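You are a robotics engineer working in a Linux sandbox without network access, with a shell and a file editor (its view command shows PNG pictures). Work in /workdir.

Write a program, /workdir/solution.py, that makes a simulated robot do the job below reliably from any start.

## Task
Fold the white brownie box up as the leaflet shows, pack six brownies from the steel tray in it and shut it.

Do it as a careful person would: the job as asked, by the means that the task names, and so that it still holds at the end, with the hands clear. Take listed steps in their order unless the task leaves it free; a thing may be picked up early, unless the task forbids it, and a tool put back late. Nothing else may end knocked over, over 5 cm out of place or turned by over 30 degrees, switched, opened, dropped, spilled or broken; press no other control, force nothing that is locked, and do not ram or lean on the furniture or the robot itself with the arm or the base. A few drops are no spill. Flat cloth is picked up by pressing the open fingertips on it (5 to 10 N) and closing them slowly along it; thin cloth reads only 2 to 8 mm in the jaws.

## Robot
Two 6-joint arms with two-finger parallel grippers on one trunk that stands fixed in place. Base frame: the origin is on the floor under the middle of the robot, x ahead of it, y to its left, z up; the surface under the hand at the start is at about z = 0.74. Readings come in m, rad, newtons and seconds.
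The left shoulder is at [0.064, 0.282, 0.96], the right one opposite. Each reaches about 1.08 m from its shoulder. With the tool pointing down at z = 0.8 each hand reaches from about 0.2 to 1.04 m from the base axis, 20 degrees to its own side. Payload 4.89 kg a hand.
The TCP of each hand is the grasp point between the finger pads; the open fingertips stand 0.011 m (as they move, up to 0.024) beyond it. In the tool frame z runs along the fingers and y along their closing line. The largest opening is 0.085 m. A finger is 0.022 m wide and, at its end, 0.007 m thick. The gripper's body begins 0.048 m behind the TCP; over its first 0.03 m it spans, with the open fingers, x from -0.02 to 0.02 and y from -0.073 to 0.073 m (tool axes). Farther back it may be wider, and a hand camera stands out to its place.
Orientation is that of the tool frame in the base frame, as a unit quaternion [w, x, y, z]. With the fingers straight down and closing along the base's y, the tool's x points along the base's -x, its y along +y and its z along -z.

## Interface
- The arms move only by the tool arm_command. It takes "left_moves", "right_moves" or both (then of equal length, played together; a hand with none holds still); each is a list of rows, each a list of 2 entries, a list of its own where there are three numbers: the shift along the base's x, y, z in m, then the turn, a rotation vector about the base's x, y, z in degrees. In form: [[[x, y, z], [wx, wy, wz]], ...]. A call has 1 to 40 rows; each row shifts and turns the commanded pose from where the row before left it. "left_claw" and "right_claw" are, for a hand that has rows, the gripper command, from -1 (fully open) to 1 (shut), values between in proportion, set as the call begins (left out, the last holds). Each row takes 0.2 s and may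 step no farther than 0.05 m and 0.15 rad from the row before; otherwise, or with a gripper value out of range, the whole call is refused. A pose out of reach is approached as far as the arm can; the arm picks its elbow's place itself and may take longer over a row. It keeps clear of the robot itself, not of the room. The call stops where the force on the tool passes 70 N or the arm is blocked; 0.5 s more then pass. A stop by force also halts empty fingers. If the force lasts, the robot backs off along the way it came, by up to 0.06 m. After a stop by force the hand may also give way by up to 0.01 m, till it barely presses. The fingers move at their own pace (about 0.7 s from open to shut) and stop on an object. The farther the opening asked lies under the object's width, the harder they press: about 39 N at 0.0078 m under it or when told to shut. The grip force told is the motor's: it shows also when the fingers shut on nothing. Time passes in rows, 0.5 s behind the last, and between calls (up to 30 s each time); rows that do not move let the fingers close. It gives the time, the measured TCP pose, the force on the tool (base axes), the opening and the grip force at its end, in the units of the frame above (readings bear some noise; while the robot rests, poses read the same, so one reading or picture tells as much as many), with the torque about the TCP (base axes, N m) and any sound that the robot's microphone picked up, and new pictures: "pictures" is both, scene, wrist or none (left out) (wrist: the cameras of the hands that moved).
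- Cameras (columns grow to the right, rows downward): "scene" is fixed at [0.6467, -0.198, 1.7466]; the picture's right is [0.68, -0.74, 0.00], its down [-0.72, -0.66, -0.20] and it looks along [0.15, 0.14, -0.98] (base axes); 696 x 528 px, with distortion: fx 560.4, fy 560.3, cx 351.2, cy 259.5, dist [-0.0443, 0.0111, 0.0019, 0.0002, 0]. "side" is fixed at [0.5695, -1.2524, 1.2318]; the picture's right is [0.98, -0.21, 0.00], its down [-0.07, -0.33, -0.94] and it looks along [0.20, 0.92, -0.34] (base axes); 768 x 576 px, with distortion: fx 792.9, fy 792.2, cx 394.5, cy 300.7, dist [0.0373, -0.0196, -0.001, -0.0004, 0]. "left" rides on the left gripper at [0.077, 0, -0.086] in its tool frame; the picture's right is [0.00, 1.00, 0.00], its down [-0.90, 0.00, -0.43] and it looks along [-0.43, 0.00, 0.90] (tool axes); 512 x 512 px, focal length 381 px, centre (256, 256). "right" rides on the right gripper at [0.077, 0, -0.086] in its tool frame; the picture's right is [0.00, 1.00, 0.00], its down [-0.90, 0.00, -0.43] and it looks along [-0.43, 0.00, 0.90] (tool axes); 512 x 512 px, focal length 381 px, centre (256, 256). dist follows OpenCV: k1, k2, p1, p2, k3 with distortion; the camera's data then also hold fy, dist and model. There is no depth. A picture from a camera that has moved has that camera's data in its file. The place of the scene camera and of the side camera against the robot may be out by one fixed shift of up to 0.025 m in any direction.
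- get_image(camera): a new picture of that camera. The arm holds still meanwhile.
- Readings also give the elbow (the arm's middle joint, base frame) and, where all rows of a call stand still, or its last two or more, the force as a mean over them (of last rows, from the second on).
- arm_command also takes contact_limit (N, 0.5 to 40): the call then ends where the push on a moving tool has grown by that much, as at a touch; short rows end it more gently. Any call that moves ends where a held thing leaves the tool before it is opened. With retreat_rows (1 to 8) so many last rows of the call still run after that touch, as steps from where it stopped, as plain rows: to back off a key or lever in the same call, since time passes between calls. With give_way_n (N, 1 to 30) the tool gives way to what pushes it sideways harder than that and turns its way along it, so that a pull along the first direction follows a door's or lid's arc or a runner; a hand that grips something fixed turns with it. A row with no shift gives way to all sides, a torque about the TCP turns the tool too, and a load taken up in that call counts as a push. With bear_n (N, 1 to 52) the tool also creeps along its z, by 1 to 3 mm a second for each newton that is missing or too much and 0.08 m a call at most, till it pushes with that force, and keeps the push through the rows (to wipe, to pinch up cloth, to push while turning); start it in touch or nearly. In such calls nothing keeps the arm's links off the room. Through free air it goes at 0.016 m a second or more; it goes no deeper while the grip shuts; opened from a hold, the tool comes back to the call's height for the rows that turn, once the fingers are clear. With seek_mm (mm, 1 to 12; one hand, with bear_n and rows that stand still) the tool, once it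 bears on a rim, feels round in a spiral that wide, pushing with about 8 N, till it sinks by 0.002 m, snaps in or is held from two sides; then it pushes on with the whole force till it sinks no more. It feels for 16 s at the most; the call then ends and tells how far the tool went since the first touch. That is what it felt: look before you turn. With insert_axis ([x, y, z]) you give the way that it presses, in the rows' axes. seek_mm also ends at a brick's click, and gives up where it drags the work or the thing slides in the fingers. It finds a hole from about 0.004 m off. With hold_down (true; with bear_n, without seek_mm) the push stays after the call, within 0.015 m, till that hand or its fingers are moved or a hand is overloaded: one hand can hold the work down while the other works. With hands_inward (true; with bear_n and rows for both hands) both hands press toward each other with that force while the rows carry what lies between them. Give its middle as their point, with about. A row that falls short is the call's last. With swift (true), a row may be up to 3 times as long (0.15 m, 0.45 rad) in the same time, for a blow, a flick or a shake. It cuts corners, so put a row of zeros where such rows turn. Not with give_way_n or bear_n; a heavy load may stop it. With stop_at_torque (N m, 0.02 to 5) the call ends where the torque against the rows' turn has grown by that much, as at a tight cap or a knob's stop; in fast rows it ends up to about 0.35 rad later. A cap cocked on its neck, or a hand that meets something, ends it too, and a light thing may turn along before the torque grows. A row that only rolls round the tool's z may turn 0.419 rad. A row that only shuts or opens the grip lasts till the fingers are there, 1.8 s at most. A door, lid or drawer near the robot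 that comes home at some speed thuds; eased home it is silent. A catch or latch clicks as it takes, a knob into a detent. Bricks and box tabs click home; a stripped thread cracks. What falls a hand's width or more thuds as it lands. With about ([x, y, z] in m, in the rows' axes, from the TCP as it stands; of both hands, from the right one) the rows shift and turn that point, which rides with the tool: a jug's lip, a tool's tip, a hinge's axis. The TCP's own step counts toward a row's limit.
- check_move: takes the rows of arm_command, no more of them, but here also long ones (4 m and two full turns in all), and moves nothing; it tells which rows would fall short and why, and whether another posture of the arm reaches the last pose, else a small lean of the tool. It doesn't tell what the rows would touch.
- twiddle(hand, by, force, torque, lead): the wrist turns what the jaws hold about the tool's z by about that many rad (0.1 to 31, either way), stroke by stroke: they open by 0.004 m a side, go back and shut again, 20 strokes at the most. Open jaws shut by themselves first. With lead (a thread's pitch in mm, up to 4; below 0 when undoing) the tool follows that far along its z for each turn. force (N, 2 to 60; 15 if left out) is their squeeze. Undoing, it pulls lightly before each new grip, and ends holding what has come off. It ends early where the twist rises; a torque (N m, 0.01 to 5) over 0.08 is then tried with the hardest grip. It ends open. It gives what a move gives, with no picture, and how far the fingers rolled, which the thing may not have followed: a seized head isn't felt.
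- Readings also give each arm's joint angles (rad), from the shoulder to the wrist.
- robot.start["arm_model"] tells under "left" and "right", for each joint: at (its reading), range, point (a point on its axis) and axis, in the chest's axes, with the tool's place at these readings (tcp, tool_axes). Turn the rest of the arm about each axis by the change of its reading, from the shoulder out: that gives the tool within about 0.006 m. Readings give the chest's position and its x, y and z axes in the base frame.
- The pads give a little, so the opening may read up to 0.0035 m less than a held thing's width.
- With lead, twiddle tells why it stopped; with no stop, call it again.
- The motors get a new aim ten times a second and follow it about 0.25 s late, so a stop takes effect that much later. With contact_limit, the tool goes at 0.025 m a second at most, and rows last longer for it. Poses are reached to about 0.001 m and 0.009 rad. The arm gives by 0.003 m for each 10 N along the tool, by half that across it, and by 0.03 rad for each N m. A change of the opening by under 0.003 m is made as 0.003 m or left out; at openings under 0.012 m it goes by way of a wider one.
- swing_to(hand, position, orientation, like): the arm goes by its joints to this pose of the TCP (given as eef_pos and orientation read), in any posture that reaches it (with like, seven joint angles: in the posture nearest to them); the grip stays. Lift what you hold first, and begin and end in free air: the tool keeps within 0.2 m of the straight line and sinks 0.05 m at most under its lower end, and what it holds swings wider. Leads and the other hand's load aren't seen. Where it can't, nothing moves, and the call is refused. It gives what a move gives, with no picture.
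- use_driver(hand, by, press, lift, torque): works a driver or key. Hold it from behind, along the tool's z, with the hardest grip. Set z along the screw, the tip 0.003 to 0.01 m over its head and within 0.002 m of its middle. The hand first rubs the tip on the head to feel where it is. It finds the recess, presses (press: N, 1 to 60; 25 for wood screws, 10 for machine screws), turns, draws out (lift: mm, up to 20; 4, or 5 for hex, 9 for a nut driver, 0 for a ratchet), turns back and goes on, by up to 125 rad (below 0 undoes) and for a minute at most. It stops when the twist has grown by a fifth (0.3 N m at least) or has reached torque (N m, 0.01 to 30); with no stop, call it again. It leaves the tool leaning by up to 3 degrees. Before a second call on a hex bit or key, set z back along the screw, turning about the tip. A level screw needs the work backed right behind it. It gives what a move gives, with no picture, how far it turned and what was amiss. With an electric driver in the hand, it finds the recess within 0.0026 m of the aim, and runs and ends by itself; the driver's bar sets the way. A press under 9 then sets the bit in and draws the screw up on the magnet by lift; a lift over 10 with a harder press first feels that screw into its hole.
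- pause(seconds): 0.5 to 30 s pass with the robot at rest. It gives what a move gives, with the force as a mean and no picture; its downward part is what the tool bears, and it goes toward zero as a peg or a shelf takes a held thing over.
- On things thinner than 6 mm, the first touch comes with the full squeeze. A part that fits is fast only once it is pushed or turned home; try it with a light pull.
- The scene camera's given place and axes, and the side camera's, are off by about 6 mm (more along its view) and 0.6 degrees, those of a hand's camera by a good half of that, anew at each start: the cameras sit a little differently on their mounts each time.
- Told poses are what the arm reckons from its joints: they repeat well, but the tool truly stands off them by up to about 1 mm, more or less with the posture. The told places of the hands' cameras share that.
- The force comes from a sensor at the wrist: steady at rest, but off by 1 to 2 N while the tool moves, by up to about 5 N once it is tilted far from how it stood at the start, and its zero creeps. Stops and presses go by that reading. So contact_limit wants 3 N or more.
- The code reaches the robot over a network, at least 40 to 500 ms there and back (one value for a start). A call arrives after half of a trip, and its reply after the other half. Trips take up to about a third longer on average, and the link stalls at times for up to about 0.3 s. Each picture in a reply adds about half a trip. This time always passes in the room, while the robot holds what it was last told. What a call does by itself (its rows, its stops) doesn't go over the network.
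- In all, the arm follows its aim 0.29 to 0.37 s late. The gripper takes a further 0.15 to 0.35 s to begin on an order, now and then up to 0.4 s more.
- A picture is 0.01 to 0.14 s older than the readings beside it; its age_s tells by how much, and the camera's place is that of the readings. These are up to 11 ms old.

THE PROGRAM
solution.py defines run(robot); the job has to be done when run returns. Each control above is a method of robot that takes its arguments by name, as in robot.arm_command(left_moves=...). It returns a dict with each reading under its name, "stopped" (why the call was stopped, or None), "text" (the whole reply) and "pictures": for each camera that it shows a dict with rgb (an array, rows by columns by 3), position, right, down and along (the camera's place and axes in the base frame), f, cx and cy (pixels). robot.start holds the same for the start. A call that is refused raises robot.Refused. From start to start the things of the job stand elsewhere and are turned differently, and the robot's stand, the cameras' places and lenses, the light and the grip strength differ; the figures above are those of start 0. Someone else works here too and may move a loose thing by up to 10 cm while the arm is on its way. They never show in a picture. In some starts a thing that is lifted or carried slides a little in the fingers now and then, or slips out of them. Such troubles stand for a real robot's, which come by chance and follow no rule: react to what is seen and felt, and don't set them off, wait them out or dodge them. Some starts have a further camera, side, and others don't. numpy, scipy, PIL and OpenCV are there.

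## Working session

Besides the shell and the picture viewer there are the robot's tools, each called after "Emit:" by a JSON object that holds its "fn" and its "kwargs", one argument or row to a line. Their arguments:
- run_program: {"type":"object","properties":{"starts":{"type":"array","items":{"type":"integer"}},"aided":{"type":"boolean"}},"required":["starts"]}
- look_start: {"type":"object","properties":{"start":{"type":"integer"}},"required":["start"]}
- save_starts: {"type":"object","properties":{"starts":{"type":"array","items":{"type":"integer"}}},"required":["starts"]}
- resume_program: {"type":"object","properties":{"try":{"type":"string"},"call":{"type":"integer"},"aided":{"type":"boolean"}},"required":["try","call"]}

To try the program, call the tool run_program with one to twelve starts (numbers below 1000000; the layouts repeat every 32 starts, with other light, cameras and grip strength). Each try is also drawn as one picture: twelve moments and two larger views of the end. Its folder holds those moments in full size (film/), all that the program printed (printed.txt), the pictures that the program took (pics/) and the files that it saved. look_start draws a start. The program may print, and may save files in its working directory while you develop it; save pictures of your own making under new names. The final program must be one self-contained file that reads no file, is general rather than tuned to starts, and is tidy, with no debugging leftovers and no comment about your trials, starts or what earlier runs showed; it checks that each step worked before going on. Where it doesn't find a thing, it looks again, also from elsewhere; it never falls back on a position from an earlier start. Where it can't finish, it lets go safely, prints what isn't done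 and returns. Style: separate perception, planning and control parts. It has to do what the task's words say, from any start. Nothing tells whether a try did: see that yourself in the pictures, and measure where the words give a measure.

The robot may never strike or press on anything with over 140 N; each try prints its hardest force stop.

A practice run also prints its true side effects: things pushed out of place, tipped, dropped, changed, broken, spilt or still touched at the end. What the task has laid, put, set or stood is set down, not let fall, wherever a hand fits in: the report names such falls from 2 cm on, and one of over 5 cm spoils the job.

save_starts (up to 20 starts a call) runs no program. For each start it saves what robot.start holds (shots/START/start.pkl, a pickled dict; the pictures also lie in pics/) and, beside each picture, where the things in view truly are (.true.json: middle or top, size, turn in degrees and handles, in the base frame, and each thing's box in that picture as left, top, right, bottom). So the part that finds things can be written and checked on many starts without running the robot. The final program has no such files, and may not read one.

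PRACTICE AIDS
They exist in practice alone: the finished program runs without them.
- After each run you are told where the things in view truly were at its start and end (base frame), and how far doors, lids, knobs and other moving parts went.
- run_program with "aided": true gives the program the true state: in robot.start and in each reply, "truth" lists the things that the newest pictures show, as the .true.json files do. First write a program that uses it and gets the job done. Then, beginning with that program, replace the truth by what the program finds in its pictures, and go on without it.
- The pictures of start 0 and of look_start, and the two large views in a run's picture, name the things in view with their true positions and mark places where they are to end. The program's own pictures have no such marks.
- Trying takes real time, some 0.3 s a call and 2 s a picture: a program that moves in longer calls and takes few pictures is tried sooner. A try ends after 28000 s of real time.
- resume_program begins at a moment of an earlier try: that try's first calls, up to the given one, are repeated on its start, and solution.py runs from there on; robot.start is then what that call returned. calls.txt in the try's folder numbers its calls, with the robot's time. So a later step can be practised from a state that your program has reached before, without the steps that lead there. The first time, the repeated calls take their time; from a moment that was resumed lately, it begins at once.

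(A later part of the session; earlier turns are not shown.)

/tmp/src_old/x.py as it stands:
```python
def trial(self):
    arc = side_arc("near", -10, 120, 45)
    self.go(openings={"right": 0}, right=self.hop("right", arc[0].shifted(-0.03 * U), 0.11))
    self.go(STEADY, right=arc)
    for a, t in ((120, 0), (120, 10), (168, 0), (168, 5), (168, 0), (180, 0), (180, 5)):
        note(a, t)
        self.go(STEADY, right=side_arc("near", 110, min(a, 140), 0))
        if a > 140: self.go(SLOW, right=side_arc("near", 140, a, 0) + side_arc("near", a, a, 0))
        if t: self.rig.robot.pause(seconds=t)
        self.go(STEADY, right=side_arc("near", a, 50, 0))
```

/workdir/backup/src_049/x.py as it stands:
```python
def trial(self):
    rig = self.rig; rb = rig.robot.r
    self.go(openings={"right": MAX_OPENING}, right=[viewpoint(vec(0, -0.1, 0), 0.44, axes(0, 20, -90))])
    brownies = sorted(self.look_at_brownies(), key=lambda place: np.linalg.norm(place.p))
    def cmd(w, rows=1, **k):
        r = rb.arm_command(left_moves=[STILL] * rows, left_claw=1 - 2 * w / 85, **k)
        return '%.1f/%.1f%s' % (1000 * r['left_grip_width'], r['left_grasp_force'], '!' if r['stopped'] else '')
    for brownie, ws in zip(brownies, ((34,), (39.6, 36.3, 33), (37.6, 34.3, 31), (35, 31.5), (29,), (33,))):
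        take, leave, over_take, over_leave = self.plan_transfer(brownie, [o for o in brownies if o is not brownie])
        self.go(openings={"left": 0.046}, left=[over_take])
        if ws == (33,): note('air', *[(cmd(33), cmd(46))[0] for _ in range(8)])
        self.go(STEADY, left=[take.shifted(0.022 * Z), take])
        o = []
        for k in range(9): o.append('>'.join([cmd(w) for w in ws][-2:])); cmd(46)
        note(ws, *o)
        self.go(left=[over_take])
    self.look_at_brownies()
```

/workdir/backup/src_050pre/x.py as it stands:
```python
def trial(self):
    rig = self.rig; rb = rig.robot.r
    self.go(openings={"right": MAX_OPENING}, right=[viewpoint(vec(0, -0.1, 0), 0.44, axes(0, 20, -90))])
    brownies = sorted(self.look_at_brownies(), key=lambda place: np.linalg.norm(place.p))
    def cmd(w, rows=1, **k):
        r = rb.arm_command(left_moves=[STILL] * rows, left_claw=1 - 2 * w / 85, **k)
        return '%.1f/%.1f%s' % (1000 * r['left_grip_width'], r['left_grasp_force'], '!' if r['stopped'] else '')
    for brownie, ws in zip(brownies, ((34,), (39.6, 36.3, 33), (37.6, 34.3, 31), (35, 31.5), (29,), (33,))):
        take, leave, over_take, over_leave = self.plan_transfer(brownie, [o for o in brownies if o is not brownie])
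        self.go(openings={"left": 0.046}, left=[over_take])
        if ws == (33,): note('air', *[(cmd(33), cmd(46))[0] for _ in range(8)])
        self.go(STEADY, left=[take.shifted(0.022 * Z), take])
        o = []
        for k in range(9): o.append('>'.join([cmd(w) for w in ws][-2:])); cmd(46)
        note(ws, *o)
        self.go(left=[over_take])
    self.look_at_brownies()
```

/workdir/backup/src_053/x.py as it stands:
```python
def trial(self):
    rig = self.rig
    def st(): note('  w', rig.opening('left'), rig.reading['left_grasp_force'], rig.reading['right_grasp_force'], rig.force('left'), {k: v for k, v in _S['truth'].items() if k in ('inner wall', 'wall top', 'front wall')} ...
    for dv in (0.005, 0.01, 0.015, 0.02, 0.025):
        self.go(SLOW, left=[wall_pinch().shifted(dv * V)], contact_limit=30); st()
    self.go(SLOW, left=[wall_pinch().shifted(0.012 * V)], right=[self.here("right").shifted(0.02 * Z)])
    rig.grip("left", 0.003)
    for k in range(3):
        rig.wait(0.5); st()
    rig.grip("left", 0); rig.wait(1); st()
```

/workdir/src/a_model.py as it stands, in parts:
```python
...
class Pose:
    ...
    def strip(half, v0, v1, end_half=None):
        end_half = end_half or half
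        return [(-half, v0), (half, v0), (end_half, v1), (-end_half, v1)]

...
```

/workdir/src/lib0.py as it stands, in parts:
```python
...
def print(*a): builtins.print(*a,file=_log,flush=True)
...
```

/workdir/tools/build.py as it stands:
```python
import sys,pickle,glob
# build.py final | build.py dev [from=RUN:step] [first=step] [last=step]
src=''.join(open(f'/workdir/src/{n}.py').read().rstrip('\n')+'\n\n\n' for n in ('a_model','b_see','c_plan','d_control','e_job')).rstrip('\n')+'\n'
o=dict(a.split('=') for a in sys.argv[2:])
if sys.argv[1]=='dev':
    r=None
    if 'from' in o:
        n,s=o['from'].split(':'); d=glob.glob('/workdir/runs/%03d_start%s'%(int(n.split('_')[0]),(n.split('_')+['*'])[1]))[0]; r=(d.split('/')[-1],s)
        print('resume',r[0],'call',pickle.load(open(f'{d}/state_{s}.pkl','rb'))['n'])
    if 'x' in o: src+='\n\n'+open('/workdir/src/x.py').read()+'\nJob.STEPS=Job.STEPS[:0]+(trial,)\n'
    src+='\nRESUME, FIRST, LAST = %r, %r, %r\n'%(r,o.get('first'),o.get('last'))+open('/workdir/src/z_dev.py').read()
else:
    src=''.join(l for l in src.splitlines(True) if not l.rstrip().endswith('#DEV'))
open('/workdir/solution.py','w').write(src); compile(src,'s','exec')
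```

```bash
cd /workdir && cat src/z_dev.py | head -150; cat tools/s.sh tools/q.sh; python3 tools/build.py dev && python3 tools/mock.py 3 2>&1 | tail -3
```

```text
# ---------------- development tail ----------------
import pickle as _pk, time as _tm, traceback as _tb, sys as _sys, os as _os
np.set_printoptions(precision=4, suppress=True, linewidth=200)
_log = open('log.txt', 'w'); _t0 = _tm.time(); _S = dict(n=0, truth={}, box=None, job=None, shown={}, views=0)
def note(*a): print(*a, file=_log, flush=True)
_NAMES = {'right': 'near', 'left': 'far'}
def _short(n): return ''.join(w[0] for w in n.split()) if ' ' in n else n
def _take(r):
    for x in r.get('truth') or []:
        if x['name'] == 'white brownie box': _S['box'] = x
        elif 'now' in x: _S['truth'][' '.join(_NAMES.get(w, w) for w in x['name'].split()[3:])] = x['now']
    _S['brownies'] = [x for x in r.get('truth') or [] if x['name'] == 'brownie']
class _Proxy:
    def __init__(s, robot): s.r = robot; s.start = robot.start; s.Refused = robot.Refused
    def __getattr__(s, name):
        def call(**kw):
            r = getattr(s.r, name)(**kw); _S['n'] += 1; _take(r); job = _S['job']
            f = _sys._getframe(1); chain = []
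            while f:
                if isinstance(f.f_locals.get('self'), Job) and f.f_code.co_name not in ('go', 'w', '<lambda>', 'rise', 'descend'): chain.append(f.f_code.co_name)
                f = f.f_back
            if name != 'arm_command': return r
            o = ['#%d %.0fs %s' % (_S['n'], r['t'], chain[0] if chain else '')]
            for h in HANDS:
                if h + '_moves' not in kw and np.linalg.norm(np.subtract(r[h + '_wrist_force'], _S['shown'].get(h, 0))) > 5: o.append('%s:F(%.0f %.0f %.0f)' % (h[0], *r[h + '_wrist_force'])); _S['shown'][h] = r[h + '_wrist_force']
                if h + '_moves' in kw:
                    _S['shown'][h] = r[h + '_wrist_force']
                    p = job.box.inverse() @ np.array(r[h + '_eef_pos']) * 1000
                    o.append('%s(%.0f %.0f %.1f) F(%.0f %.0f %.0f) w%.1f' % (h[0].upper(), *p, *r[h + '_wrist_force'], 1000 * r[h + '_grip_width']) + (' g%.1f' % r[h + '_grasp_force'] if r[h + '_grip_width'] > 0.001 and r[h + '_grasp_force'] > 0.6 else ''))
            b = _S['box']
            if b:
                e = 'B(%.0f %.0f %.0f y%.0f t%.0f)' % (*(1000 * (np.array(b['centre']) - job.box.p - [0, 0, .001])), wrap(b['yaw'] + 180 - job.box.yaw), b['tilt'])
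                e = e.replace('-0 ', '0 ')
                if e != _S['shown'].get('B'): o.append(e); _S['shown']['B'] = e
            for k, v in _S['truth'].items():
                if abs(v - _S['shown'].get(k, 0)) > 1.5: o.append('%s=%.0f' % (_short(k), v)); _S['shown'][k] = v
            o += [l.replace('; the commanded pose is now the measured one', '')[:170] for l in r['text'].split('\n') if l and not l.startswith(('t:', 'left_', 'right_', 'chest')) and 'joints allow' not in l]
            note(*o)
            return r
        return call
def _wrap(cls, name, after):
    f = getattr(cls, name)
    def w(self, *a, **k):
        r = f(self, *a, **k); after(self, r, *a); return r
    setattr(cls, name, w)
def _keep(self, v, *a):
    job = _S['job']; _S['views'] += 1
    _pk.dump(dict(pic=a[1]['pictures'][a[0]], hand=a[0], clear=v.clear.astype(bool), mount=self.mounts[a[0]], box=(job.box.p, job.box.R), folds=dict(job.folds), truth=dict(_S['truth']), tbox=_S['box'], brownies=_S.get('brownies')), open('v%03d.pkl' % _S['n'], 'wb'))
_wrap(Rig, 'view', _keep)
_mf = measure_fold
def measure_fold(views, box, folds, name, *a):
    r = _mf(views, box, folds, name, *a); note('   fold', name, '%.0f (%.2f)' % (-99 if r is None else r, self_score[0]), 'true', _S['truth'].get(name.replace('wing', 'lid wing').replace('flap', 'lid flap'))); return r
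self_score = [0]
_bm = box_match
def box_match(view, box, *a):
    r = _bm(view, box, *a); b = _S['box']
    note('   match %.2f' % r, box.p[:2], '%.1f' % box.yaw, 'err', b and np.round(1000 * (box.p[:2] - b['centre'][:2]), 1)); return r
def snap(*cams):
    for c in cams or ('side',):
        try: _S['job'].rig.robot.get_image(camera=c)
        except Exception as e: note('no picture', e)
def _plain(x):
    if isinstance(x, Pose): return ('Pose', x.p, x.R)
    if isinstance(x, list): return [_plain(y) for y in x]
    return x
def _unplain(x):
    if isinstance(x, tuple) and x and isinstance(x[0], str) and x[0] == 'Pose': return Pose(*x[1:])
    if isinstance(x, list): return [_unplain(y) for y in x]
    return x
def _save(job, name):
    _pk.dump(dict(job={k: _plain(v) for k, v in job.__dict__.items() if k != 'rig'}, mounts=job.rig.mounts, pressing=job.rig.pressing, clicks=job.rig.clicks, arms={h: a.__dict__ for h, a in job.rig.arms.items()}, n=_S['n'], truth=_S['truth']), open('state_%s.pkl' % name, 'wb'))
def run(robot):
    st = RESUME and _pk.load(open('/workdir/runs/%s/state_%s.pkl' % RESUME, 'rb'))
    if st: Arm.__init__ = lambda s, start, h: s.__dict__.update(st['arms'][h])
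    job = _S['job'] = Job(_Proxy(robot)); _take(robot.start)
    todo = [s[0] if isinstance(s, tuple) else s for s in Job.STEPS]; names = [s.__name__ for s in todo]
    if st:
        job.__dict__.update({k: _unplain(v) for k, v in st['job'].items()}); job.rig.mounts = st['mounts']; job.rig.pressing = st.get('pressing', set()); job.rig.clicks = st.get('clicks', 0); _S['n'] = st['n']; _S['truth'] = {**st['truth'], **_S['truth']}
    try:
        for k in range(names.index(RESUME[1]) if st and RESUME[1] in names else names.index(FIRST) if FIRST else 0, len(names)):
            _save(job, names[k]); note('==', names[k], 'after call', _S['n'], 'real %.0f' % (_tm.time() - _t0))
            job.do(todo[k])
            if names[k] == 'survey': note('edge', job.table_edge, 'mounts', job.rig.mounts)
            if names[k] == LAST: break
        _save(job, names[k + 1] if k + 1 < len(names) else 'end'); note('== end after call', _S['n'])
    except Exception:
        note(''.join(_tb.format_exc().splitlines(True)[-7:])); snap('side', 'scene')
    note('real %.0f' % (_tm.time() - _t0), {_short(k): round(v) for k, v in _S['truth'].items()})
#!/bin/bash
# s.sh [run] : short summary
n=${1:-$(ls /workdir/runs | tail -1 | cut -d_ -f1)}
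for d in /workdir/runs/${n}_*; do echo "$(basename $d) $(grep '^==' $d/log.txt | tail -1)"; grep '   fold' $d/log.txt | sed -E 's/   fold (.)[a-z]* ?(.?)[a-z]* ?([a-z]?)[a-z]* (-?[0-9]+) \(0?(.*)\) true (-?[0-9]*).*/\1\2\3 \4\/\6(\5)/' | tr '\n' ' '; echo; grep -E "stopped|reach|thud|Failure|Blocked|Error|RETRY" $d/log.txt | grep -v "held thing" | cut -c1-${2:-200}; cat $d/printed.txt | head -5; tail -1 $d/log.txt | tr -d "',"; done; date
#!/bin/bash
# q.sh run[_start] from-step [lines] [width]: log without the looking
r=${1%%_*}; s=${1#*_}; [ "$s" == "$1" ] && s='*'
sed -n "/== $2/,\$p" /workdir/runs/$(printf %03d $((10#$r)))_start$s/log.txt | grep -v "   match\|   fold\|look_from\| locate " | head -${3:-40} | cut -c1-${4:-150} | sed 's/ w0.0//g; s/(-0 /(0 /g; s/ -0\b/ 0/g'
3 t552 ; 
```

Emit:
{"fn": "run_program", "kwargs": {
  "starts": [1011,1012,1023],
  "aided": true
}}

```text
start 1011: the program ran to its end; ended at 701 s after 344 calls; force stops 0; side effects: none; picture: runs/060_start1011/film.png
truly, at the start (base frame, m): white brownie box middle [0.846, -0.151, 0.741], turned 146.0 degrees; brownie middle [0.712, 0.121, 0.753], turned -87.0 degrees; white brownie box inside top [0.845, -0.152, 0.743], turned 146.0 degrees; brownie middle [0.709, 0.181, 0.753], turned -90.0 degrees; brownie middle [0.844, 0.188, 0.753], turned -87.0 degrees; brownie middle [0.776, 0.185, 0.753], turned -84.0 degrees; brownie middle [0.78, 0.125, 0.753], turned -90.0 degrees; brownie middle [0.848, 0.128, 0.753], turned -84.0 degrees; white brownie box right lid wing middle [0.629, -0.288, 0.741], turned to 0.0 degrees (shut 90.0, open 0.0); white brownie box right back ear middle [0.687, -0.185, 0.741], turned to 0.0 degrees (shut 90.0, open 0.0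); white brownie box lid middle [0.717, -0.342, 0.741], turned to 0.0 degrees (shut 90.0, open 0.0); white brownie box back wall middle [0.78, -0.249, 0.741], turned to -0.0 degrees (shut 90.0, open 0.0); steel tray middle [0.778, 0.155, 0.745], turned -87.0 degrees; white brownie box lid flap middle [0.656, -0.432, 0.741], turned to 0.0 degrees (shut 90.0, open 0.0); white brownie box right side middle [0.752, -0.087, 0.741], turned to 0.0 degrees (shut 90.0, open 0.0); white brownie box left lid wing middle [0.8, -0.403, 0.741], turned to 0.0 degrees (shut 90.0, open 0.0)
truly, at the end (base frame, m): white brownie box middle [0.697, -0.072, 0.741], turned -177.0 degrees; brownie middle [0.748, -0.102, 0.752], turned -86.0 degrees; white brownie box inside top [0.697, -0.074, 0.743], turned -177.0 degrees; brownie middle [0.744, -0.043, 0.752], turned -87.0 degrees; brownie middle [0.698, -0.105, 0.752], turned -87.0 degrees; brownie middle [0.694, -0.047, 0.752], turned -86.0 degrees; brownie middle [0.649, -0.108, 0.752], turned -87.0 degrees; brownie middle [0.645, -0.05, 0.752], turned -87.0 degrees; steel tray middle [0.778, 0.152, 0.745], turned -87.0 degrees; white brownie box lid middle [0.697, -0.079, 0.794], turned to 92.9 degrees (shut 90.0, open 0.0); white brownie box wall top middle [0.692, 0.016, 0.794], turned to 93.7 degrees (shut 90.0, open 0.0); white brownie box right lid wing middle [0.615, -0.081, 0.773], turned to 89.9 degrees (shut 90.0, open 0.0); white brownie box right side middle [0.61, -0.077, 0.768], turned to 90.0 degrees (shut 90.0, open 0.0); white brownie box lid flap middle [0.692, 0.008, 0.771], turned to 86.9 degrees (shut 90.0, open 0.0); white brownie box left lid wing middle [0.779, -0.071, 0.773], turned to 89.9 degrees (shut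 90.0, open 0.0); white brownie box inner wall middle [0.692, 0.012, 0.768], turned to 85.5 degrees (shut 90.0, open 0.0)
truly, parts that move: white brownie box right lid wing turns from 90 (shut) to 0 (open) degrees: 0 at the start, 0 to 172 on the way, 89.9 at the end; white brownie box right back ear turns from 90 (shut) to 0 (open) degrees: 0 at the start, -78.1 to 150.2 on the way, 89.5 at the end; white brownie box lid turns from 90 (shut) to 0 (open) degrees: 0 at the start, -2.4 to 92.9 on the way, 92.9 at the end; white brownie box back wall turns from 90 (shut) to 0 (open) degrees: -0 at the start, -0.3 to 90.5 on the way, 87.6 at the end; white brownie box lid flap turns from 90 (shut) to 0 (open) degrees: 0 at the start, -1.4 to 95.3 on the way, 86.9 at the end; white brownie box right side turns from 90 (shut) to 0 (open) degrees: 0 at the start, 0 to 160.9 on the way, 90 at the end; white brownie box left lid wing turns from 90 (shut) to 0 (open) degrees: 0 at the start, 0 to 172 on the way, 89.9 at the end; white brownie box left back ear turns from 90 (shut) to 0 (open) degrees: 0 at the start, -78 to 148.3 on the way, 89.5 at the end

start 1012: the program ran to its end; ended at 729 s after 391 calls; force stops 0; side effects: none; picture: runs/060_start1012/film.png
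truly, at the start (base frame, m): white brownie box middle [0.83, -0.157, 0.741], turned -164.0 degrees; brownie middle [0.716, 0.186, 0.753], turned 88.0 degrees; white brownie box inside top [0.831, -0.159, 0.743], turned -164.0 degrees; brownie middle [0.787, 0.243, 0.753], turned 85.0 degrees; brownie middle [0.784, 0.183, 0.753], turned 91.0 degrees; brownie middle [0.852, 0.18, 0.753], turned 85.0 degrees; brownie middle [0.719, 0.246, 0.753], turned 91.0 degrees; brownie middle [0.855, 0.24, 0.753], turned 88.0 degrees; white brownie box right front ear middle [0.69, -0.075, 0.741], turned to -0.0 degrees (shut 90.0, open 0.0); white brownie box right side middle [0.721, -0.188, 0.741], turned to 0.0 degrees (shut 90.0, open 0.0); white brownie box front wall middle [0.798, -0.043, 0.741], turned to -0.0 degrees (shut 90.0, open 0.0); white brownie box wall top middle [0.79, -0.015, 0.741], turned to -0.0 degrees (shut 90.0, open 0.0); white brownie box inner wall middle [0.782, 0.014, 0.741], turned to -0.0 degrees (shut 90.0, open 0.0); white brownie box right back ear middle [0.753, -0.301, 0.741], turned to 0.0 degrees (shut 90.0, open 0.0); white brownie box back wall middle [0.862, -0.271, 0.741], turned to -0.0 degrees (shut 90.0, open 0.0); white brownie box left front ear middle [0.907, -0.014, 0.741], turned to -0.0 degrees (shut 90.0, open 0.0)
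truly, at the end (base frame, m): white brownie box middle [0.698, -0.01, 0.741], turned -176.0 degrees; brownie middle [0.751, -0.037, 0.752], turned 94.0 degrees; white brownie box inside top [0.698, -0.012, 0.743], turned -176.0 degrees; brownie middle [0.746, 0.022, 0.752], turned 94.0 degrees; brownie middle [0.703, -0.04, 0.752], turned 94.0 degrees; brownie middle [0.698, 0.018, 0.752], turned 94.0 degrees; brownie middle [0.653, -0.045, 0.752], turned 94.0 degrees; brownie middle [0.649, 0.014, 0.752], turned -176.0 degrees; white brownie box lid middle [0.698, -0.017, 0.794], turned to 92.5 degrees (shut 90.0, open 0.0); steel tray middle [0.785, 0.213, 0.745], turned 88.0 degrees; white brownie box wall top middle [0.691, 0.078, 0.794], turned to 93.6 degrees (shut 90.0, open 0.0); white brownie box right lid wing middle [0.616, -0.019, 0.774], turned to 89.7 degrees (shut 90.0, open 0.0); white brownie box lid flap middle [0.692, 0.07, 0.772], turned to 87.2 degrees (shut 90.0, open 0.0); white brownie box right side middle [0.612, -0.016, 0.768], turned to 90.3 degrees (shut 90.0, open 0.0); white brownie box left lid wing middle [0.78, -0.008, 0.774], turned to 89.7 degrees (shut 90.0, open 0.0); white brownie box inner wall middle [0.692, 0.075, 0.768], turned to 85.6 degrees (shut 90.0, open 0.0)
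truly, parts that move: white brownie box right front ear turns from 90 (shut) to 0 (open) degrees: -0 at the start, -78.2 to 150.7 on the way, 89.6 at the end; white brownie box right side turns from 90 (shut) to 0 (open) degrees: 0 at the start, 0 to 160.9 on the way, 90.3 at the end; white brownie box front wall turns from 90 (shut) to 0 (open) degrees: -0 at the start, -0 to 90.6 on the way, 89.5 at the end; white brownie box wall top turns from 90 (shut) to 0 (open) degrees: -0 at the start, -0.1 to 98.2 on the way, 93.6 at the end; white brownie box inner wall turns from 90 (shut) to 0 (open) degrees: -0 at the start, -0 to 109.1 on the way, 85.6 at the end; white brownie box right back ear turns from 90 (shut) to 0 (open) degrees: 0 at the start, -78.2 to 149.2 on the way, 89.5 at the end; white brownie box back wall turns from 90 (shut) to 0 (open) degrees: -0 at the start, -0.2 to 90.5 on the way, 87.6 at the end; white brownie box left front ear turns from 90 (shut) to 0 (open) degrees: -0 at the start, -78.6 to 149.9 on the way, 89.6 at the end

start 1023: the program ran to its end; ended at 697 s after 357 calls; force stops 0; side effects: none; picture: runs/060_start1023/film.png
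truly, at the start (base frame, m): white brownie box middle [0.767, -0.194, 0.741], turned 176.0 degrees; brownie middle [0.825, 0.12, 0.753], turned -91.0 degrees; white brownie box inside top [0.767, -0.195, 0.743], turned 176.0 degrees; brownie middle [0.821, 0.06, 0.753], turned -97.0 degrees; brownie middle [0.893, 0.116, 0.753], turned -94.0 degrees; brownie middle [0.757, 0.125, 0.753], turned -97.0 degrees; brownie middle [0.889, 0.056, 0.753], turned -91.0 degrees; brownie middle [0.753, 0.065, 0.753], turned -94.0 degrees; white brownie box right side middle [0.654, -0.185, 0.741], turned to -0.0 degrees (shut 90.0, open 0.0); white brownie box right back ear middle [0.645, -0.302, 0.741], turned to 0.0 degrees (shut 90.0, open 0.0); white brownie box right front ear middle [0.664, -0.068, 0.741], turned to -0.0 degrees (shut 90.0, open 0.0); steel tray middle [0.823, 0.09, 0.745], turned -94.0 degrees; white brownie box right lid wing middle [0.646, -0.42, 0.741], turned to 0.0 degrees (shut 90.0, open 0.0); white brownie box back wall middle [0.758, -0.311, 0.741], turned to -0.0 degrees (shut 90.0, open 0.0); white brownie box front wall middle [0.776, -0.076, 0.741], turned to -0.0 degrees (shut 90.0, open 0.0); white brownie box inner wall middle [0.781, -0.017, 0.741], turned to -0.0 degrees (shut 90.0, open 0.0)
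truly, at the end (base frame, m): white brownie box middle [0.746, -0.134, 0.741], turned -178.0 degrees; brownie middle [0.797, -0.164, 0.752], turned -87.0 degrees; white brownie box inside top [0.746, -0.136, 0.743], turned -178.0 degrees; brownie middle [0.794, -0.103, 0.752], turned -88.0 degrees; brownie middle [0.747, -0.165, 0.752], turned -88.0 degrees; brownie middle [0.745, -0.105, 0.752], turned -88.0 degrees; brownie middle [0.698, -0.167, 0.752], turned -88.0 degrees; brownie middle [0.696, -0.108, 0.752], turned -88.0 degrees; steel tray middle [0.823, 0.09, 0.745], turned -94.0 degrees; white brownie box lid middle [0.746, -0.141, 0.794], turned to 92.5 degrees (shut 90.0, open 0.0); white brownie box wall top middle [0.742, -0.045, 0.794], turned to 93.7 degrees (shut 90.0, open 0.0); white brownie box right lid wing middle [0.664, -0.141, 0.773], turned to 89.7 degrees (shut 90.0, open 0.0); white brownie box lid flap middle [0.743, -0.054, 0.772], turned to 87.2 degrees (shut 90.0, open 0.0); white brownie box right side middle [0.66, -0.137, 0.768], turned to 90.4 degrees (shut 90.0, open 0.0); white brownie box left lid wing middle [0.828, -0.134, 0.773], turned to 89.6 degrees (shut 90.0, open 0.0); white brownie box inner wall middle [0.743, -0.049, 0.768], turned to 85.5 degrees (shut 90.0, open 0.0)
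truly, parts that move: white brownie box right side turns from 90 (shut) to 0 (open) degrees: -0 at the start, -0 to 160.9 on the way, 90.4 at the end; white brownie box right back ear turns from 90 (shut) to 0 (open) degrees: 0 at the start, -78 to 148.9 on the way, 89.5 at the end; white brownie box right front ear turns from 90 (shut) to 0 (open) degrees: -0 at the start, -78 to 149.1 on the way, 89.6 at the end; white brownie box right lid wing turns from 90 (shut) to 0 (open) degrees: 0 at the start, 0 to 172 on the way, 89.7 at the end; white brownie box back wall turns from 90 (shut) to 0 (open) degrees: -0 at the start, -0.2 to 90.5 on the way, 87.6 at the end; white brownie box front wall turns from 90 (shut) to 0 (open) degrees: -0 at the start, -0 to 90.6 on the way, 89.5 at the end; white brownie box inner wall turns from 90 (shut) to 0 (open) degrees: -0 at the start, -0 to 109.3 on the way, 85.5 at the end; white brownie box lid turns from 90 (shut) to 0 (open) degrees: -0 at the start, -2.3 to 92.5 on the way, 92.5 at the end
```

```bash
cd /workdir && tools/q.sh 060_1012 pack 140 170 | cut -c1-170 | sed -n 1,125p
```

```text
== pack after call 216 real 652
#217 459s pack R(-38 -215 318.3) F(0 0 0) w85.2 B(0 1 0 y0 t0)
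#220 462s transfer L(29 194 98.8) F(0 -1 0) w85.2 B(1 0 0 y0 t0)
#222 464s transfer L(29 194 98.9) F(0 -1 0) w46.4
#223 465s transfer L(28 195 53.4) F(1 0 0) w46.4
#224 467s transfer L(27 194 31.6) F(1 -1 0) w46.4
#225 468s transfer L(27 194 31.6) F(2 0 -1) w41.2
#226 469s transfer L(27 194 31.7) F(2 0 -1) w35.6 g1.6
#230 474s carry L(28 194 98.6) F(0 0 -1) w35.6
#232 476s carry L(46 -31 97.5) F(0 -2 -1) w35.6 g1.1
#233 480s carry L(46 -31 31.0) F(0 -1 0) w35.6 g0.9
#234 481s transfer L(46 -31 31.0) F(1 -1 0) w46.4
#235 482s transfer L(46 -31 100.1) F(1 0 -1) w46.4
#238 487s transfer L(97 186 99.5) F(0 0 0) w85.2
#240 488s transfer L(97 186 99.0) F(0 0 -1) w46.4
#241 490s transfer L(95 186 53.9) F(1 0 0) w46.4
#242 491s transfer L(95 186 31.4) F(0 -1 0) w46.4
#243 492s transfer L(95 186 31.4) F(1 -1 0) w41.2
#244 494s transfer L(95 186 31.4) F(1 0 0) w35.6 g0.7
#248 498s carry L(95 187 99.0) F(0 -1 -1) w35.6 g0.7
#249 500s carry L(45 26 97.9) F(0 -1 0) w35.6 g1.2
#250 504s carry L(47 27 31.2) F(0 0 -1) w35.6 g1.0
#251 505s transfer L(47 27 31.2) F(1 0 0) w46.8
#252 506s transfer L(47 28 100.2) F(0 -1 -1) w46.8
#255 511s transfer L(164 178 97.6) F(0 -1 -1) w85.2
#257 512s transfer L(164 179 97.7) F(0 0 -1) w46.4
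#258 514s transfer L(163 180 54.5) F(1 0 0) w46.4
#259 515s transfer L(162 181 31.1) F(1 0 0) w46.4
#260 516s transfer L(162 181 31.1) F(1 0 0) w41.2
#261 517s transfer L(162 181 31.2) F(1 0 0) w35.6 g1.1
#265 522s carry L(162 180 98.8) F(1 -1 -1) w35.6 g1.0
#266 524s carry L(-4 -31 97.5) F(1 0 -1) w35.6 g1.0
#267 528s carry L(-2 -31 31.3) F(0 0 -1) w35.6
#268 529s transfer L(-2 -31 31.3) F(0 -1 -1) w46.4
#269 530s transfer L(-3 -31 99.5) F(2 0 -1) w46.4
#272 535s transfer L(36 252 98.3) F(1 -1 0) w85.2
#274 536s transfer L(36 252 98.4) F(1 -1 0) w46.4
#275 538s transfer L(34 255 53.0) F(1 0 0) w46.4
#276 539s transfer L(34 254 32.1) F(1 -1 0) w46.4
#277 540s transfer L(34 254 32.0) F(1 -1 0) w41.2
#278 542s transfer L(34 254 32.1) F(1 -1 0) w35.6
#282 546s transfer L(34 254 32.1) F(1 -1 0) w40.8
#283 547s transfer L(34 254 32.3) F(1 -1 0) w33.2 g1.9
#287 552s carry L(34 253 98.6) F(2 -1 -1) w33.2 g1.2
#288 555s carry L(-3 28 98.0) F(1 -1 -1) w33.2 g1.3
#289 558s carry L(-3 28 31.3) F(1 -1 1) w33.2 g2.1
#290 560s transfer L(-4 27 30.3) F(1 0 0) w46.0
#291 561s transfer L(-4 27 100.7) F(1 -1 0) w46.0
#294 566s transfer L(103 246 99.1) F(0 0 0) w84.8
#296 567s transfer L(103 246 98.6) F(1 -1 -1) w46.0
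#297 569s transfer L(102 248 53.9) F(1 -1 0) w46.0
#298 570s transfer L(102 248 32.3) F(0 0 0) w46.0
#299 572s transfer L(102 248 32.3) F(0 -1 0) w40.8
#300 573s transfer L(102 248 32.3) F(0 0 0) w35.6 g1.0
#304 577s carry L(101 248 98.2) F(1 0 -1) w35.2
#306 580s carry L(-52 -31 97.0) F(1 1 0) w35.2 g1.4
#307 583s carry L(-52 -32 31.8) F(0 0 0) w35.6 g1.2
#308 584s transfer L(-52 -32 31.8) F(0 0 0) w46.4
#309 585s transfer L(-52 -31 100.5) F(0 -1 -1) w46.4
#312 590s transfer L(170 239 99.1) F(0 0 0) w85.2
#314 592s transfer L(170 239 99.1) F(1 0 0) w46.4
#315 593s transfer L(169 240 53.1) F(0 0 0) w46.4
#316 595s transfer L(169 240 31.7) F(0 0 0) w46.4
#317 596s transfer L(169 240 31.8) F(0 0 0) w41.2
#318 597s transfer L(169 240 31.8) F(0 -1 0) w35.2
#322 602s transfer L(169 240 31.8) F(0 -1 -1) w40.4
#323 603s transfer L(169 240 31.8) F(0 -1 0) w34.4
#327 608s transfer L(169 240 31.8) F(0 -1 0) w39.2
#328 609s transfer L(169 240 31.8) F(0 -1 0) w33.2
#332 613s transfer L(169 240 31.8) F(0 -1 -1) w39.2
#333 614s transfer L(169 240 31.8) F(0 -1 -1) w33.2
#337 619s transfer L(169 240 31.8) F(0 -1 -1) w38.4
#338 620s transfer L(169 240 31.8) F(0 -1 -1) w32.4
#342 625s transfer L(169 240 31.8) F(0 -1 -1) w46.4
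#343 626s transfer L(169 240 99.8) F(1 0 -1) w46.4
#346 631s transfer L(115 214 98.5) F(1 -1 0) w85.2 B(1 1 0 y0 t0)
#348 633s transfer L(115 214 98.4) F(1 0 -1) w46.4
#349 634s transfer L(116 218 53.9) F(0 -2 -1) w46.4
#350 636s transfer L(115 219 31.7) F(0 -1 -1) w46.4
#351 637s transfer L(115 219 31.8) F(0 -1 -1) w41.2
#352 639s transfer L(115 219 31.8) F(0 -1 -1) w35.6 g1.5
#356 643s carry L(116 219 98.5) F(0 0 -2) w35.6 g1.3
#357 647s carry L(-53 27 98.4) F(1 0 -1) w35.6 g0.9
#358 650s carry L(-53 28 31.3) F(0 -1 0) w35.6 g1.5
#359 652s transfer L(-53 28 31.1) F(0 -1 0) w46.4
#360 653s transfer L(-53 28 99.5) F(0 -1 -2) w46.4
== shut after call 362 real 848
#363 657s park_left L(0 339 220.1) F(1 -1 -1) w85.2 B(1 0 0 y0 t0)
#367 665s brace L(0 129 44.8) F(1 0 -2) R(0 -397 39.0) F(0 0 0) B(0 1 0 y0 t0)
#368 666s brace L(0 114 44.5) F(1 1 -1)
#369 674s lift_lid R(0 -52 247.1) F(1 -1 2) lid=12 lf=70
#370 681s lift_lid R(-1 -345 73.5) F(0 0 0) lid=-0 lf=56
#371 683s lift_lid R(0 -385 73.2) F(0 0 1)
#372 690s lower_lid R(-1 -117 85.8) F(0 -2 1) B(1 1 0 y0 t0) nbe=89 bw=76 lid=34
#373 693s lower_lid R(0 -97 85.4) F(0 -3 2) B(1 2 0 y0 t0) bw=90 lid=40
#374 695s lower_lid R(0 -96 85.1) F(0 -2 1) w60.0 B(1 1 0 y0 t0)
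#375 696s lower_lid R(0 -82 70.1) F(0 -1 4) w60.4 g1.6 fbe=90
#376 698s tuck_flap L(0 164 54.3) F(0 -1 -1) lid=64
#377 701s tuck_flap L(0 103 148.7) F(1 0 -1)
#378 703s tuck_flap L(0 90 119.0) F(1 3 1) B(1 2 0 y0 t0) bw=86 lid=71 lf=97
#379 705s tuck_flap L(0 95 101.9) F(0 2 1) R(1 -84 64.4) F(0 -3 2) w60.4 g1.7 B(1 1 0 y0 t0) lid=76
#380 706s tuck_flap L(0 97 89.2) F(0 3 0) R(1 -83 61.7) F(0 -3 1) w60.4 g1.5 B(1 0 0 y0 t0) lid=80 lf=94
#381 707s tuck_flap L(0 99 77.1) F(3 2 0) R(1 -83 58.2) F(1 -3 2) w60.0 g0.7 lid=84
#382 708s tuck_flap L(0 112 79.7) F(1 -1 -1) B(1 1 0 y0 t0) lf=92
#383 710s press_lid L(0 76 108.1) F(1 0 -1)
#384 712s press_lid L(0 77 76.7) F(1 -1 1) bw=88 lf=87
#386 719s press_lid R(1 -135 117.1) F(0 0 0) w60.0 lid=92
#387 721s park_left L(0 340 219.7) F(0 -1 -2)
#388 723s is_shut R(1 -136 299.5) F(0 0 0) w60.0
== end after call 391
real 957 {'nfe': 90, 'ns': 90, 'fw': 90, 'wt': 94, 'iw': 86, 'nbe': 90, 'bw': 88, 'ffe': 90, 'nlw': 90, 'lid': 92, 'flw': 90, 'lf': 87, 'fbe': 90, 'fs': 90}
```

```bash
cd /workdir && python3 - <<'E'
import difflib
def load(p):
    L=[l.split() for l in open(p)]
    out=[];t0=0
    for l in L:
        t=float(l[1]); out.append((int(l[0]),t,t-t0,l[3])); t0=t
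    return out
a=load('runs/059_start1011/calls.txt'); b=load('runs/060_start1011/calls.txt')
s=lambda L:''.join({'arm_command':'a','get_image':'I','pause':'p'}[x[3]] for x in L)
print(s(a)); print(s(b))
for x,y in zip(a,b):
    if x[3]!=y[3] or abs(x[2]-y[2])>0.6: print(x[0],x[1],'%.1f'%x[2],x[3],'|','%.1f'%y[2],y[3])
    if x[3]!=y[3]: break
E
```

```text
aIaIaaIIaIaaaaaaaIaaaaaIaaaaaaaIaaaaaIaaaaaaaIaaaaaaaIaaaaaaaaaaIaIaaapaaaapaaaIaIaaaaaaaapaaaaaaapaaaaaIaIaaaapaaaaaaapaaaaaIaIaaaaaaaaaaaaaaaaaaapaaaaaIaaaaaaaaaaaaaaIaIaaaaaaaaaaaaaaaaaaaaIaIaaaaaaaaIaIaaaIaaaaaaaIaaIaIaaaaapppaaaaaaIaIaaaaapppaaaaaaIaIaaaaapppaaaaaaIaIaaaaapppaapppaapppaapppaapppaaaIaIaaaaapppaaaaaaIaIaaaaapppaaaaaaIaIaaaaapppaaaaaaIaaaIaaaaaaaaaaaaaaaaaapaaapaI
aIaIaaIIaIaaaaaaaIaaaaaIaaaaaaaIaaaaaIaaaaaaaIaaaaaaaaaaIaIaaapaaaapaaaIaIaaaaaaaapaaaaaaapaaaaaIaIaaaapaaaaaaapaaaaaIaIaaaaaaaaaaaaaaaaaaapaaaaaIaaaaaaaaaaaaaaIaIaaaaaaaaaaaaaaaaaaaaIaIaaaaaaaaIaIaaaIaaaaaaaIaaIaIaaaaapppaaaaaaIaIaaaaapppaaaaaaIaIaaaaapppaaaaaaIaIaaaaapppaaaaaaIaIaaaaapppaaIaaaaIaIaaaaapppaaaaaaIaaaIaaaaaaaaaaaaaaaaaapaaapaI
6 15.1 2.9 arm_command | 3.6 arm_command
9 17.7 2.3 arm_command | 3.2 arm_command
47 89.3 3.3 arm_command | 4.5 arm_command
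49 91.7 1.1 arm_command | 1.9 arm_command
50 92.7 1.0 arm_command | 1.8 arm_command
52 95.0 1.0 arm_command | 1.7 arm_command
54 97.0 0.1 get_image | 3.9 arm_command
```

```bash
cd /workdir && ls runs/060_start1012/v3*.pkl; python3 - <<'E'
import pickle,numpy as np
from PIL import Image
ims=[]
for n in (311,313,345,347,362):
    d=pickle.load(open(f'runs/060_start1012/v{n}.pkl','rb'))
    for b in d['brownies'][:6]: 
        if b['centre'][1]>0.2 or n==362: print(n,{k:v for k,v in b.items() if k not in('name',)})
    ims.append(np.asarray(d['pic']['rgb']))
Image.fromarray(np.vstack([np.hstack([ims[1],ims[3]]),np.hstack([ims[2],ims[4]])])).save('/tmp/a.png')
E
cat src/x.py | head -60
```

```text
runs/060_start1012/v305.pkl
runs/060_start1012/v311.pkl
runs/060_start1012/v313.pkl
runs/060_start1012/v345.pkl
runs/060_start1012/v347.pkl
runs/060_start1012/v362.pkl
runs/060_start1012/v366.pkl
runs/060_start1012/v391.pkl
311 {'centre': [0.855, 0.24, 0.753], 'size': [0.036, 0.036, 0.019], 'yaw': 88.0, 'tilt': 0, 'foot_top_z': [0.744, 0.763]}
313 {'centre': [0.855, 0.24, 0.753], 'size': [0.036, 0.036, 0.019], 'yaw': 88.0, 'tilt': 0, 'foot_top_z': [0.744, 0.763]}
345 {'centre': [0.797, 0.209, 0.753], 'size': [0.036, 0.036, 0.019], 'yaw': 88.0, 'tilt': 0, 'foot_top_z': [0.744, 0.763]}
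347 {'centre': [0.797, 0.209, 0.753], 'size': [0.036, 0.036, 0.019], 'yaw': 88.0, 'tilt': 0, 'foot_top_z': [0.744, 0.763]}
362 {'centre': [0.75, -0.038, 0.752], 'size': [0.036, 0.036, 0.019], 'yaw': 94.0, 'tilt': 0, 'foot_top_z': [0.743, 0.762]}
362 {'centre': [0.746, 0.021, 0.752], 'size': [0.036, 0.036, 0.019], 'yaw': 94.0, 'tilt': 0, 'foot_top_z': [0.743, 0.762]}
362 {'centre': [0.702, -0.04, 0.752], 'size': [0.036, 0.036, 0.019], 'yaw': 94.0, 'tilt': 0, 'foot_top_z': [0.743, 0.762]}
362 {'centre': [0.697, 0.018, 0.752], 'size': [0.036, 0.036, 0.019], 'yaw': 94.0, 'tilt': 0, 'foot_top_z': [0.743, 0.762]}
362 {'centre': [0.653, -0.045, 0.752], 'size': [0.036, 0.036, 0.019], 'yaw': 94.0, 'tilt': 0, 'foot_top_z': [0.743, 0.762]}
362 {'centre': [0.649, 0.014, 0.752], 'size': [0.036, 0.036, 0.019], 'yaw': -176.0, 'tilt': 0, 'foot_top_z': [0.743, 0.762]}
def trial(self):
    f = Rig.take_gently; n = [0]
    def flaky(rig, hand, openings):
        n[0] += 1
        return False if n[0] in (2, 5, 8) else f(rig, hand, openings)
    Rig.take_gently = flaky
    self.pack()
    t = Job.tuck_flap
    def once(job):
        Job.tuck_flap = t
        raise Blocked('injected')
    Job.tuck_flap = once
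    self.shut()
```

View /tmp/a.png

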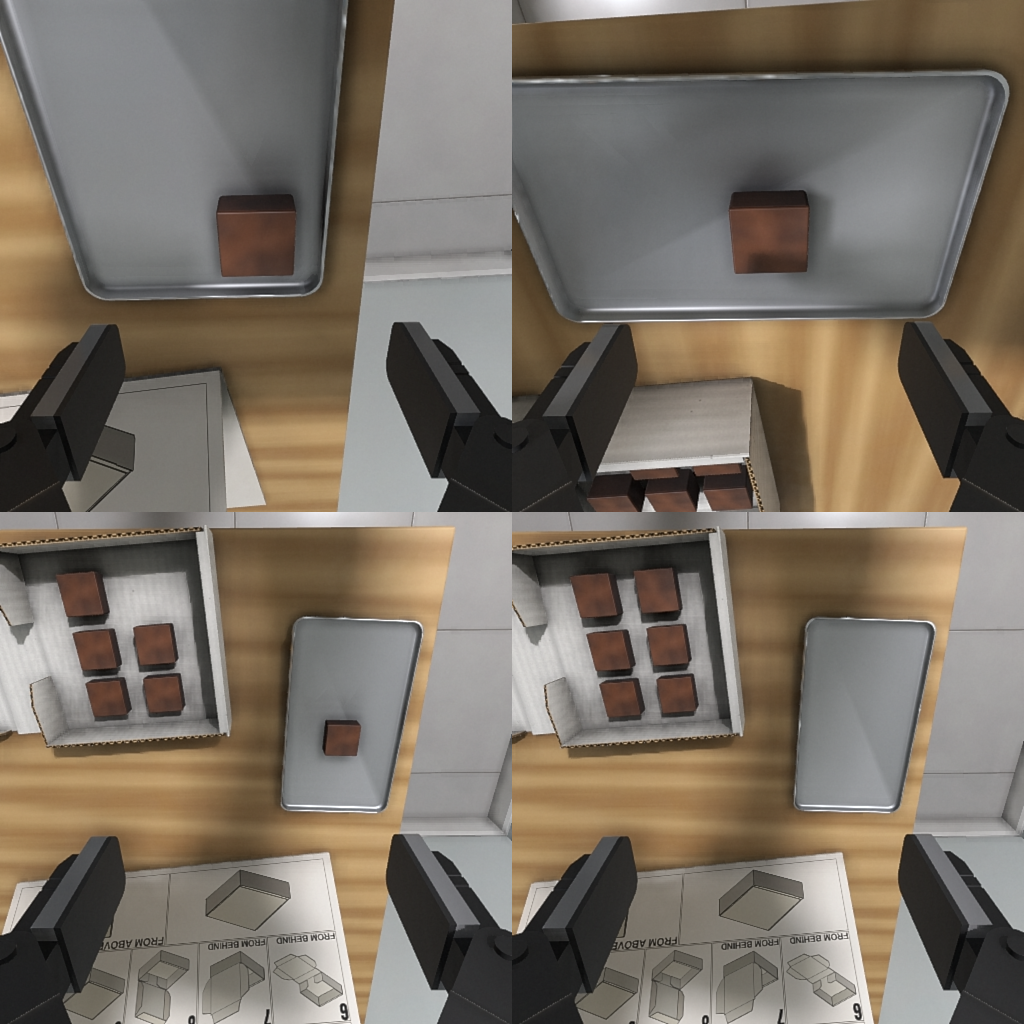

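```bash
cd /workdir && python3 - <<'E'
import re
def load(p):
    L=[l.split() for l in open(p)]
    out=[];t0=0
    for l in L:
        t=float(l[1]); out.append((int(l[0]),t,t-t0,l[3])); t0=t
    return out
a=load('runs/059_start1011/calls.txt'); b=load('runs/060_start1011/calls.txt')
log={int(l.split()[0][1:]):l.strip()[:110] for l in open('runs/060_start1011/log.txt') if l.startswith('#')}
def cmp(A,B):
  for x,y in zip(A,B):
    if x[3]!=y[3] or abs(x[2]-y[2])>0.45: print(x[0],x[1],'%.1f'%x[2],x[3],'|','%.1f'%y[2],y[3],log.get(y[0]))
    if x[3]!=y[3]: break
cmp(a[54:],b[46:]); print(); cmp(a[-30:],b[-30:])
E
ls runs/059_start1011/pics | tr '\n' ' ' | sed 's/[0-9]*_[a-z]*.json//g'; ls runs/059_start1023/pics | tr '\n' ' '| sed 's/[0-9]*_[a-z]*.json//g'
```

```text
62 116.4 4.8 arm_command | 3.9 arm_command #54 106s lift_far_side R(132 -48 45.9) F(-1 1 -0) w0.0 fs=50
64 119.6 2.3 arm_command | 3.6 arm_command #56 110s look_from R(-26 -80 299.1) F(0 0 0) w85.2
66 121.2 1.5 arm_command | 2.4 arm_command #58 113s look_from R(94 -81 261.8) F(1 0 0) w85.2 B(1 1 0 y0 t0)
68 126.2 4.9 arm_command | 4.3 arm_command #60 117s crease_side R(-167 -45 19.9) F(-1 3 2) w0.0
78 155.8 1.1 arm_command | 1.9 arm_command #70 148s locate R(108 -45 95.1) F(0 0 1) w0.0
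104 219.5 1.9 arm_command | 2.4 arm_command #96 212s look_from R(-27 -80 300.2) F(1 -0 0) w85.2
106 221.1 1.5 arm_command | 2.3 arm_command #98 214s look_from R(94 -80 261.8) F(-0 0 0) w85.2 B(-1 1 1 y1 t0)
110 231.6 1.6 arm_command | 2.4 arm_command #102 226s twist_ear R(-114 123 50.8) F(1 -0 1) w4.8 nfe=-39
125 275.4 3.0 arm_command | 2.3 arm_command #117 269s look_from R(-26 -80 300.8) F(0 0 0) w85.2
127 277.0 1.5 arm_command | 2.3 arm_command #119 272s look_from R(93 -80 262.1) F(0 0 1) w85.2 B(0 2 1 y1 t0)
133 289.9 2.4 arm_command | 1.5 arm_command #125 284s roll_front_wall L(-63 240 12.9) F(0 -0 2) w0.0
134 292.3 2.4 arm_command | 1.6 arm_command #126 286s roll_front_wall L(-64 239 -16.7) F(1 1 2) w0.0
136 298.2 2.0 arm_command | 1.4 arm_command #128 291s roll_front_wall L(-10 117 98.9) F(1 2 2) w56.8 nfe=90 fw=90 wt=10 iw=9 ffe=90
139 304.4 2.2 arm_command | 1.3 arm_command #131 296s roll_front_wall L(-10 75 59.5) F(-0 6 6) w39.2 g2.9 wt=97 iw=20
140 305.4 1.0 arm_command | 1.5 arm_command #132 298s roll_front_wall L(-10 77 54.2) F(-2 2 1) w33.2 g6.5 iw=35 stopped in row 2 (left hand): the held thi
141 307.1 1.7 arm_command | 1.0 arm_command #133 298s roll_front_wall L(-10 77 54.3) F(-3 3 8) w33.2 g6.0
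145 312.9 1.0 arm_command | 1.5 arm_command #137 305s squeeze_walls L(-10 90 28.8) F(-0 -1 1) w31.2
146 315.1 2.2 arm_command | 1.3 arm_command #138 306s squeeze_walls R(6 -72 41.8) F(-0 1 -1) w0.0 B(1 11 1 y0 t0) fw=88 iw=81
149 320.7 1.8 arm_command | 1.3 arm_command #141 311s squeeze_walls L(-9 90 28.4) F(-0 -0 1) w34.0 B(1 2 1 y1 t0) wt=77 iw=102
168 365.4 3.0 arm_command | 2.2 arm_command #160 355s look_from R(-27 -200 300.7) F(0 -0 0) w85.2 B(0 1 0 y1 t0)
174 374.9 2.6 arm_command | 1.7 arm_command #166 364s twist R(-114 -274 98.5) F(-1 1 -0) w6.4 B(1 1 0 y0 t0)
191 422.9 1.5 arm_command | 2.2 arm_command #183 413s look_from R(-26 -200 300.5) F(1 -1 0) w85.2
283 572.4 1.3 arm_command | 1.9 arm_command #275 562s carry L(-4 28 98.2) F(-1 -1 0) w35.6
284 573.5 1.1 pause | 3.5 arm_command #276 566s carry L(-3 27 30.7) F(-1 1 1) w35.6

358 680.4 1.0 arm_command | 1.8 arm_command #317 626s locate R(-35 -215 318.9) F(1 1 0) w85.2
361 687.8 4.9 arm_command | 6.0 arm_command #320 634s brace L(0 129 44.4) F(0 0 3) w0.0 R(1 -395 40.7) F(-1 0 -0) w0.0 B(-1 2 0 y0 t0)
364 705.0 7.9 arm_command | 6.9 arm_command #323 651s lift_lid R(-1 -346 73.1) F(0 2 0) w0.0 lid=-0 lf=54
382 747.4 1.7 arm_command | 2.6 arm_command #341 694s is_shut R(-0 -135 299.3) F(0 0 0) w60.4
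 000_left.png  000_right.png  000_scene.png  000_side.png  002_right.png  005_right.png  009_left.png  010_right.png  012_left.png  022_right.png  030_right.png  040_right.png  048_right.png  058_right.png  068_right.png  082_right.png  084_right.png  101_right.png  103_right.png  132_right.png  134_right.png  157_right.png  159_right.png  188_right.png  205_right.png  207_right.png  230_right.png  233_right.png  243_right.png  245_right.png  249_left.png  258_right.png  261_left.png  263_left.png  279_left.png  281_left.png  297_left.png  299_left.png  315_left.png  317_left.png  350_left.png  352_left.png  368_left.png  370_left.png  386_left.png  388_left.png  403_left.png  407_right.png  434_right.png  000_left.png  000_right.png  000_scene.png  000_side.png  002_right.png  005_right.png  009_left.png  010_right.png  012_left.png  022_right.png  030_right.png  040_right.png  050_right.png  064_right.png  066_right.png  084_right.png  087_right.png  116_right.png  119_right.png  142_right.png  144_right.png  174_right.png  191_right.png  193_right.png  217_right.png  219_right.png  229_right.png  231_right.png  235_left.png  244_right.png  247_left.png  249_left.png  260_left.png  266_left.png  268_left.png  275_left.png  277_left.png  288_left.png  294_left.png  296_left.png  312_left.png  314_left.png  325_left.png  330_left.png  333_left.png  348_left.png  350_left.png  366_left.png  370_right.png  397_right.png 
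```

```bash
cd /workdir && python3 - <<'E'
from PIL import Image
import numpy as np
r1=[f'runs/059_start1011/pics/{n}_left.png' for n in (315,317,350,352)]
r2=[f'runs/059_start1023/pics/{n}_left.png' for n in (266,268,275,277)]
Image.fromarray(np.vstack([np.hstack([np.asarray(Image.open(p).convert('RGB').resize((384,384))) for p in r]) for r in (r1,r2)])).save('/tmp/a.png')
E
tools/q.sh 060_1011 fold_front_wall 32 200
```

```text
== fold_front_wall after call 120 real 390
#121 276s pin R(5 -71 88.7) F(0 0 0)
#122 279s pin R(5 -72 31.5) F(0 1 1)
#123 281s pin R(6 -72 23.8) F(-7 2 29) B(0 2 0 y1 t0)
#124 283s roll_front_wall L(1 201 41.2) F(0 0 2)
#125 284s roll_front_wall L(-63 240 12.9) F(0 0 2)
#126 286s roll_front_wall L(-64 239 -16.7) F(1 1 2)
#127 289s roll_front_wall L(-20 114 109.9) F(0 2 1) fw=84 wt=7 iw=6
#128 291s roll_front_wall L(-10 117 98.9) F(1 2 2) w56.8 nfe=90 fw=90 wt=10 iw=9 ffe=90
#129 293s roll_front_wall L(-9 82 64.0) F(0 2 5) w57.2 B(1 2 0 y1 t0) wt=76 iw=13
#130 295s roll_front_wall L(-10 78 62.5) F(2 5 4) w42.4 g3.6 wt=92
#131 296s roll_front_wall L(-10 75 59.5) F(0 6 6) w39.2 g2.9 wt=97 iw=20
#132 298s roll_front_wall L(-10 77 54.2) F(-2 2 1) w33.2 g6.5 iw=35 stopped in row 2 (left hand): the held thing left the tool
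#133 298s roll_front_wall L(-10 77 54.3) F(-3 3 8) w33.2 g6.0
#134 300s roll_front_wall L(-9 77 33.6) F(-1 1 2) w32.4 g3.7 iw=54 stopped in row 3 (left hand): the held thing left the tool
#135 301s roll_front_wall L(-9 77 33.1) F(-1 7 10) w32.8 g5.5
#136 303s squeeze_walls L(-10 101 32.3) F(0 -18 4) w33.6 g8.9 r:F(-3 10 30) B(1 7 0 y1 t0) wt=75 iw=96
#137 305s squeeze_walls L(-10 90 28.8) F(0 -1 1) w31.2
#138 306s squeeze_walls R(6 -72 41.8) F(0 1 -1) B(1 11 1 y0 t0) fw=88 iw=81
#139 308s squeeze_walls L(-9 89 28.3) F(0 0 1) w9.2 g26.5 B(1 1 1 y1 t0) fw=90 wt=71 iw=109
#141 311s squeeze_walls L(-9 90 28.4) F(0 0 1) w34.0 B(1 2 1 y1 t0) wt=77 iw=102
#142 313s squeeze_walls L(-9 89 100.4) F(-1 0 0) w34.0
#143 315s squeeze_walls L(-3 211 107.1) F(0 0 2) w34.0 ns=90 fs=90
#147 321s pin R(0 87 95.2) F(0 0 1) B(-1 2 1 y1 t0)
#148 322s pin R(0 86 83.7) F(1 0 1)
#149 324s pin R(0 86 78.6) F(-6 -3 28) wt=95 iw=84 heard: click, click
#150 325s press_tabs R(0 86 94.6) F(1 0 0)
#151 326s press_tabs R(-1 87 108.4) F(1 0 0)
== raise_back_wall after call 151 real 468
#152 330s lift_back_wall R(-96 -348 36.6) F(0 1 0)
#153 333s pin L(16 -24 89.1) F(0 1 2)
#154 336s pin L(17 -23 30.9) F(0 0 2)
```

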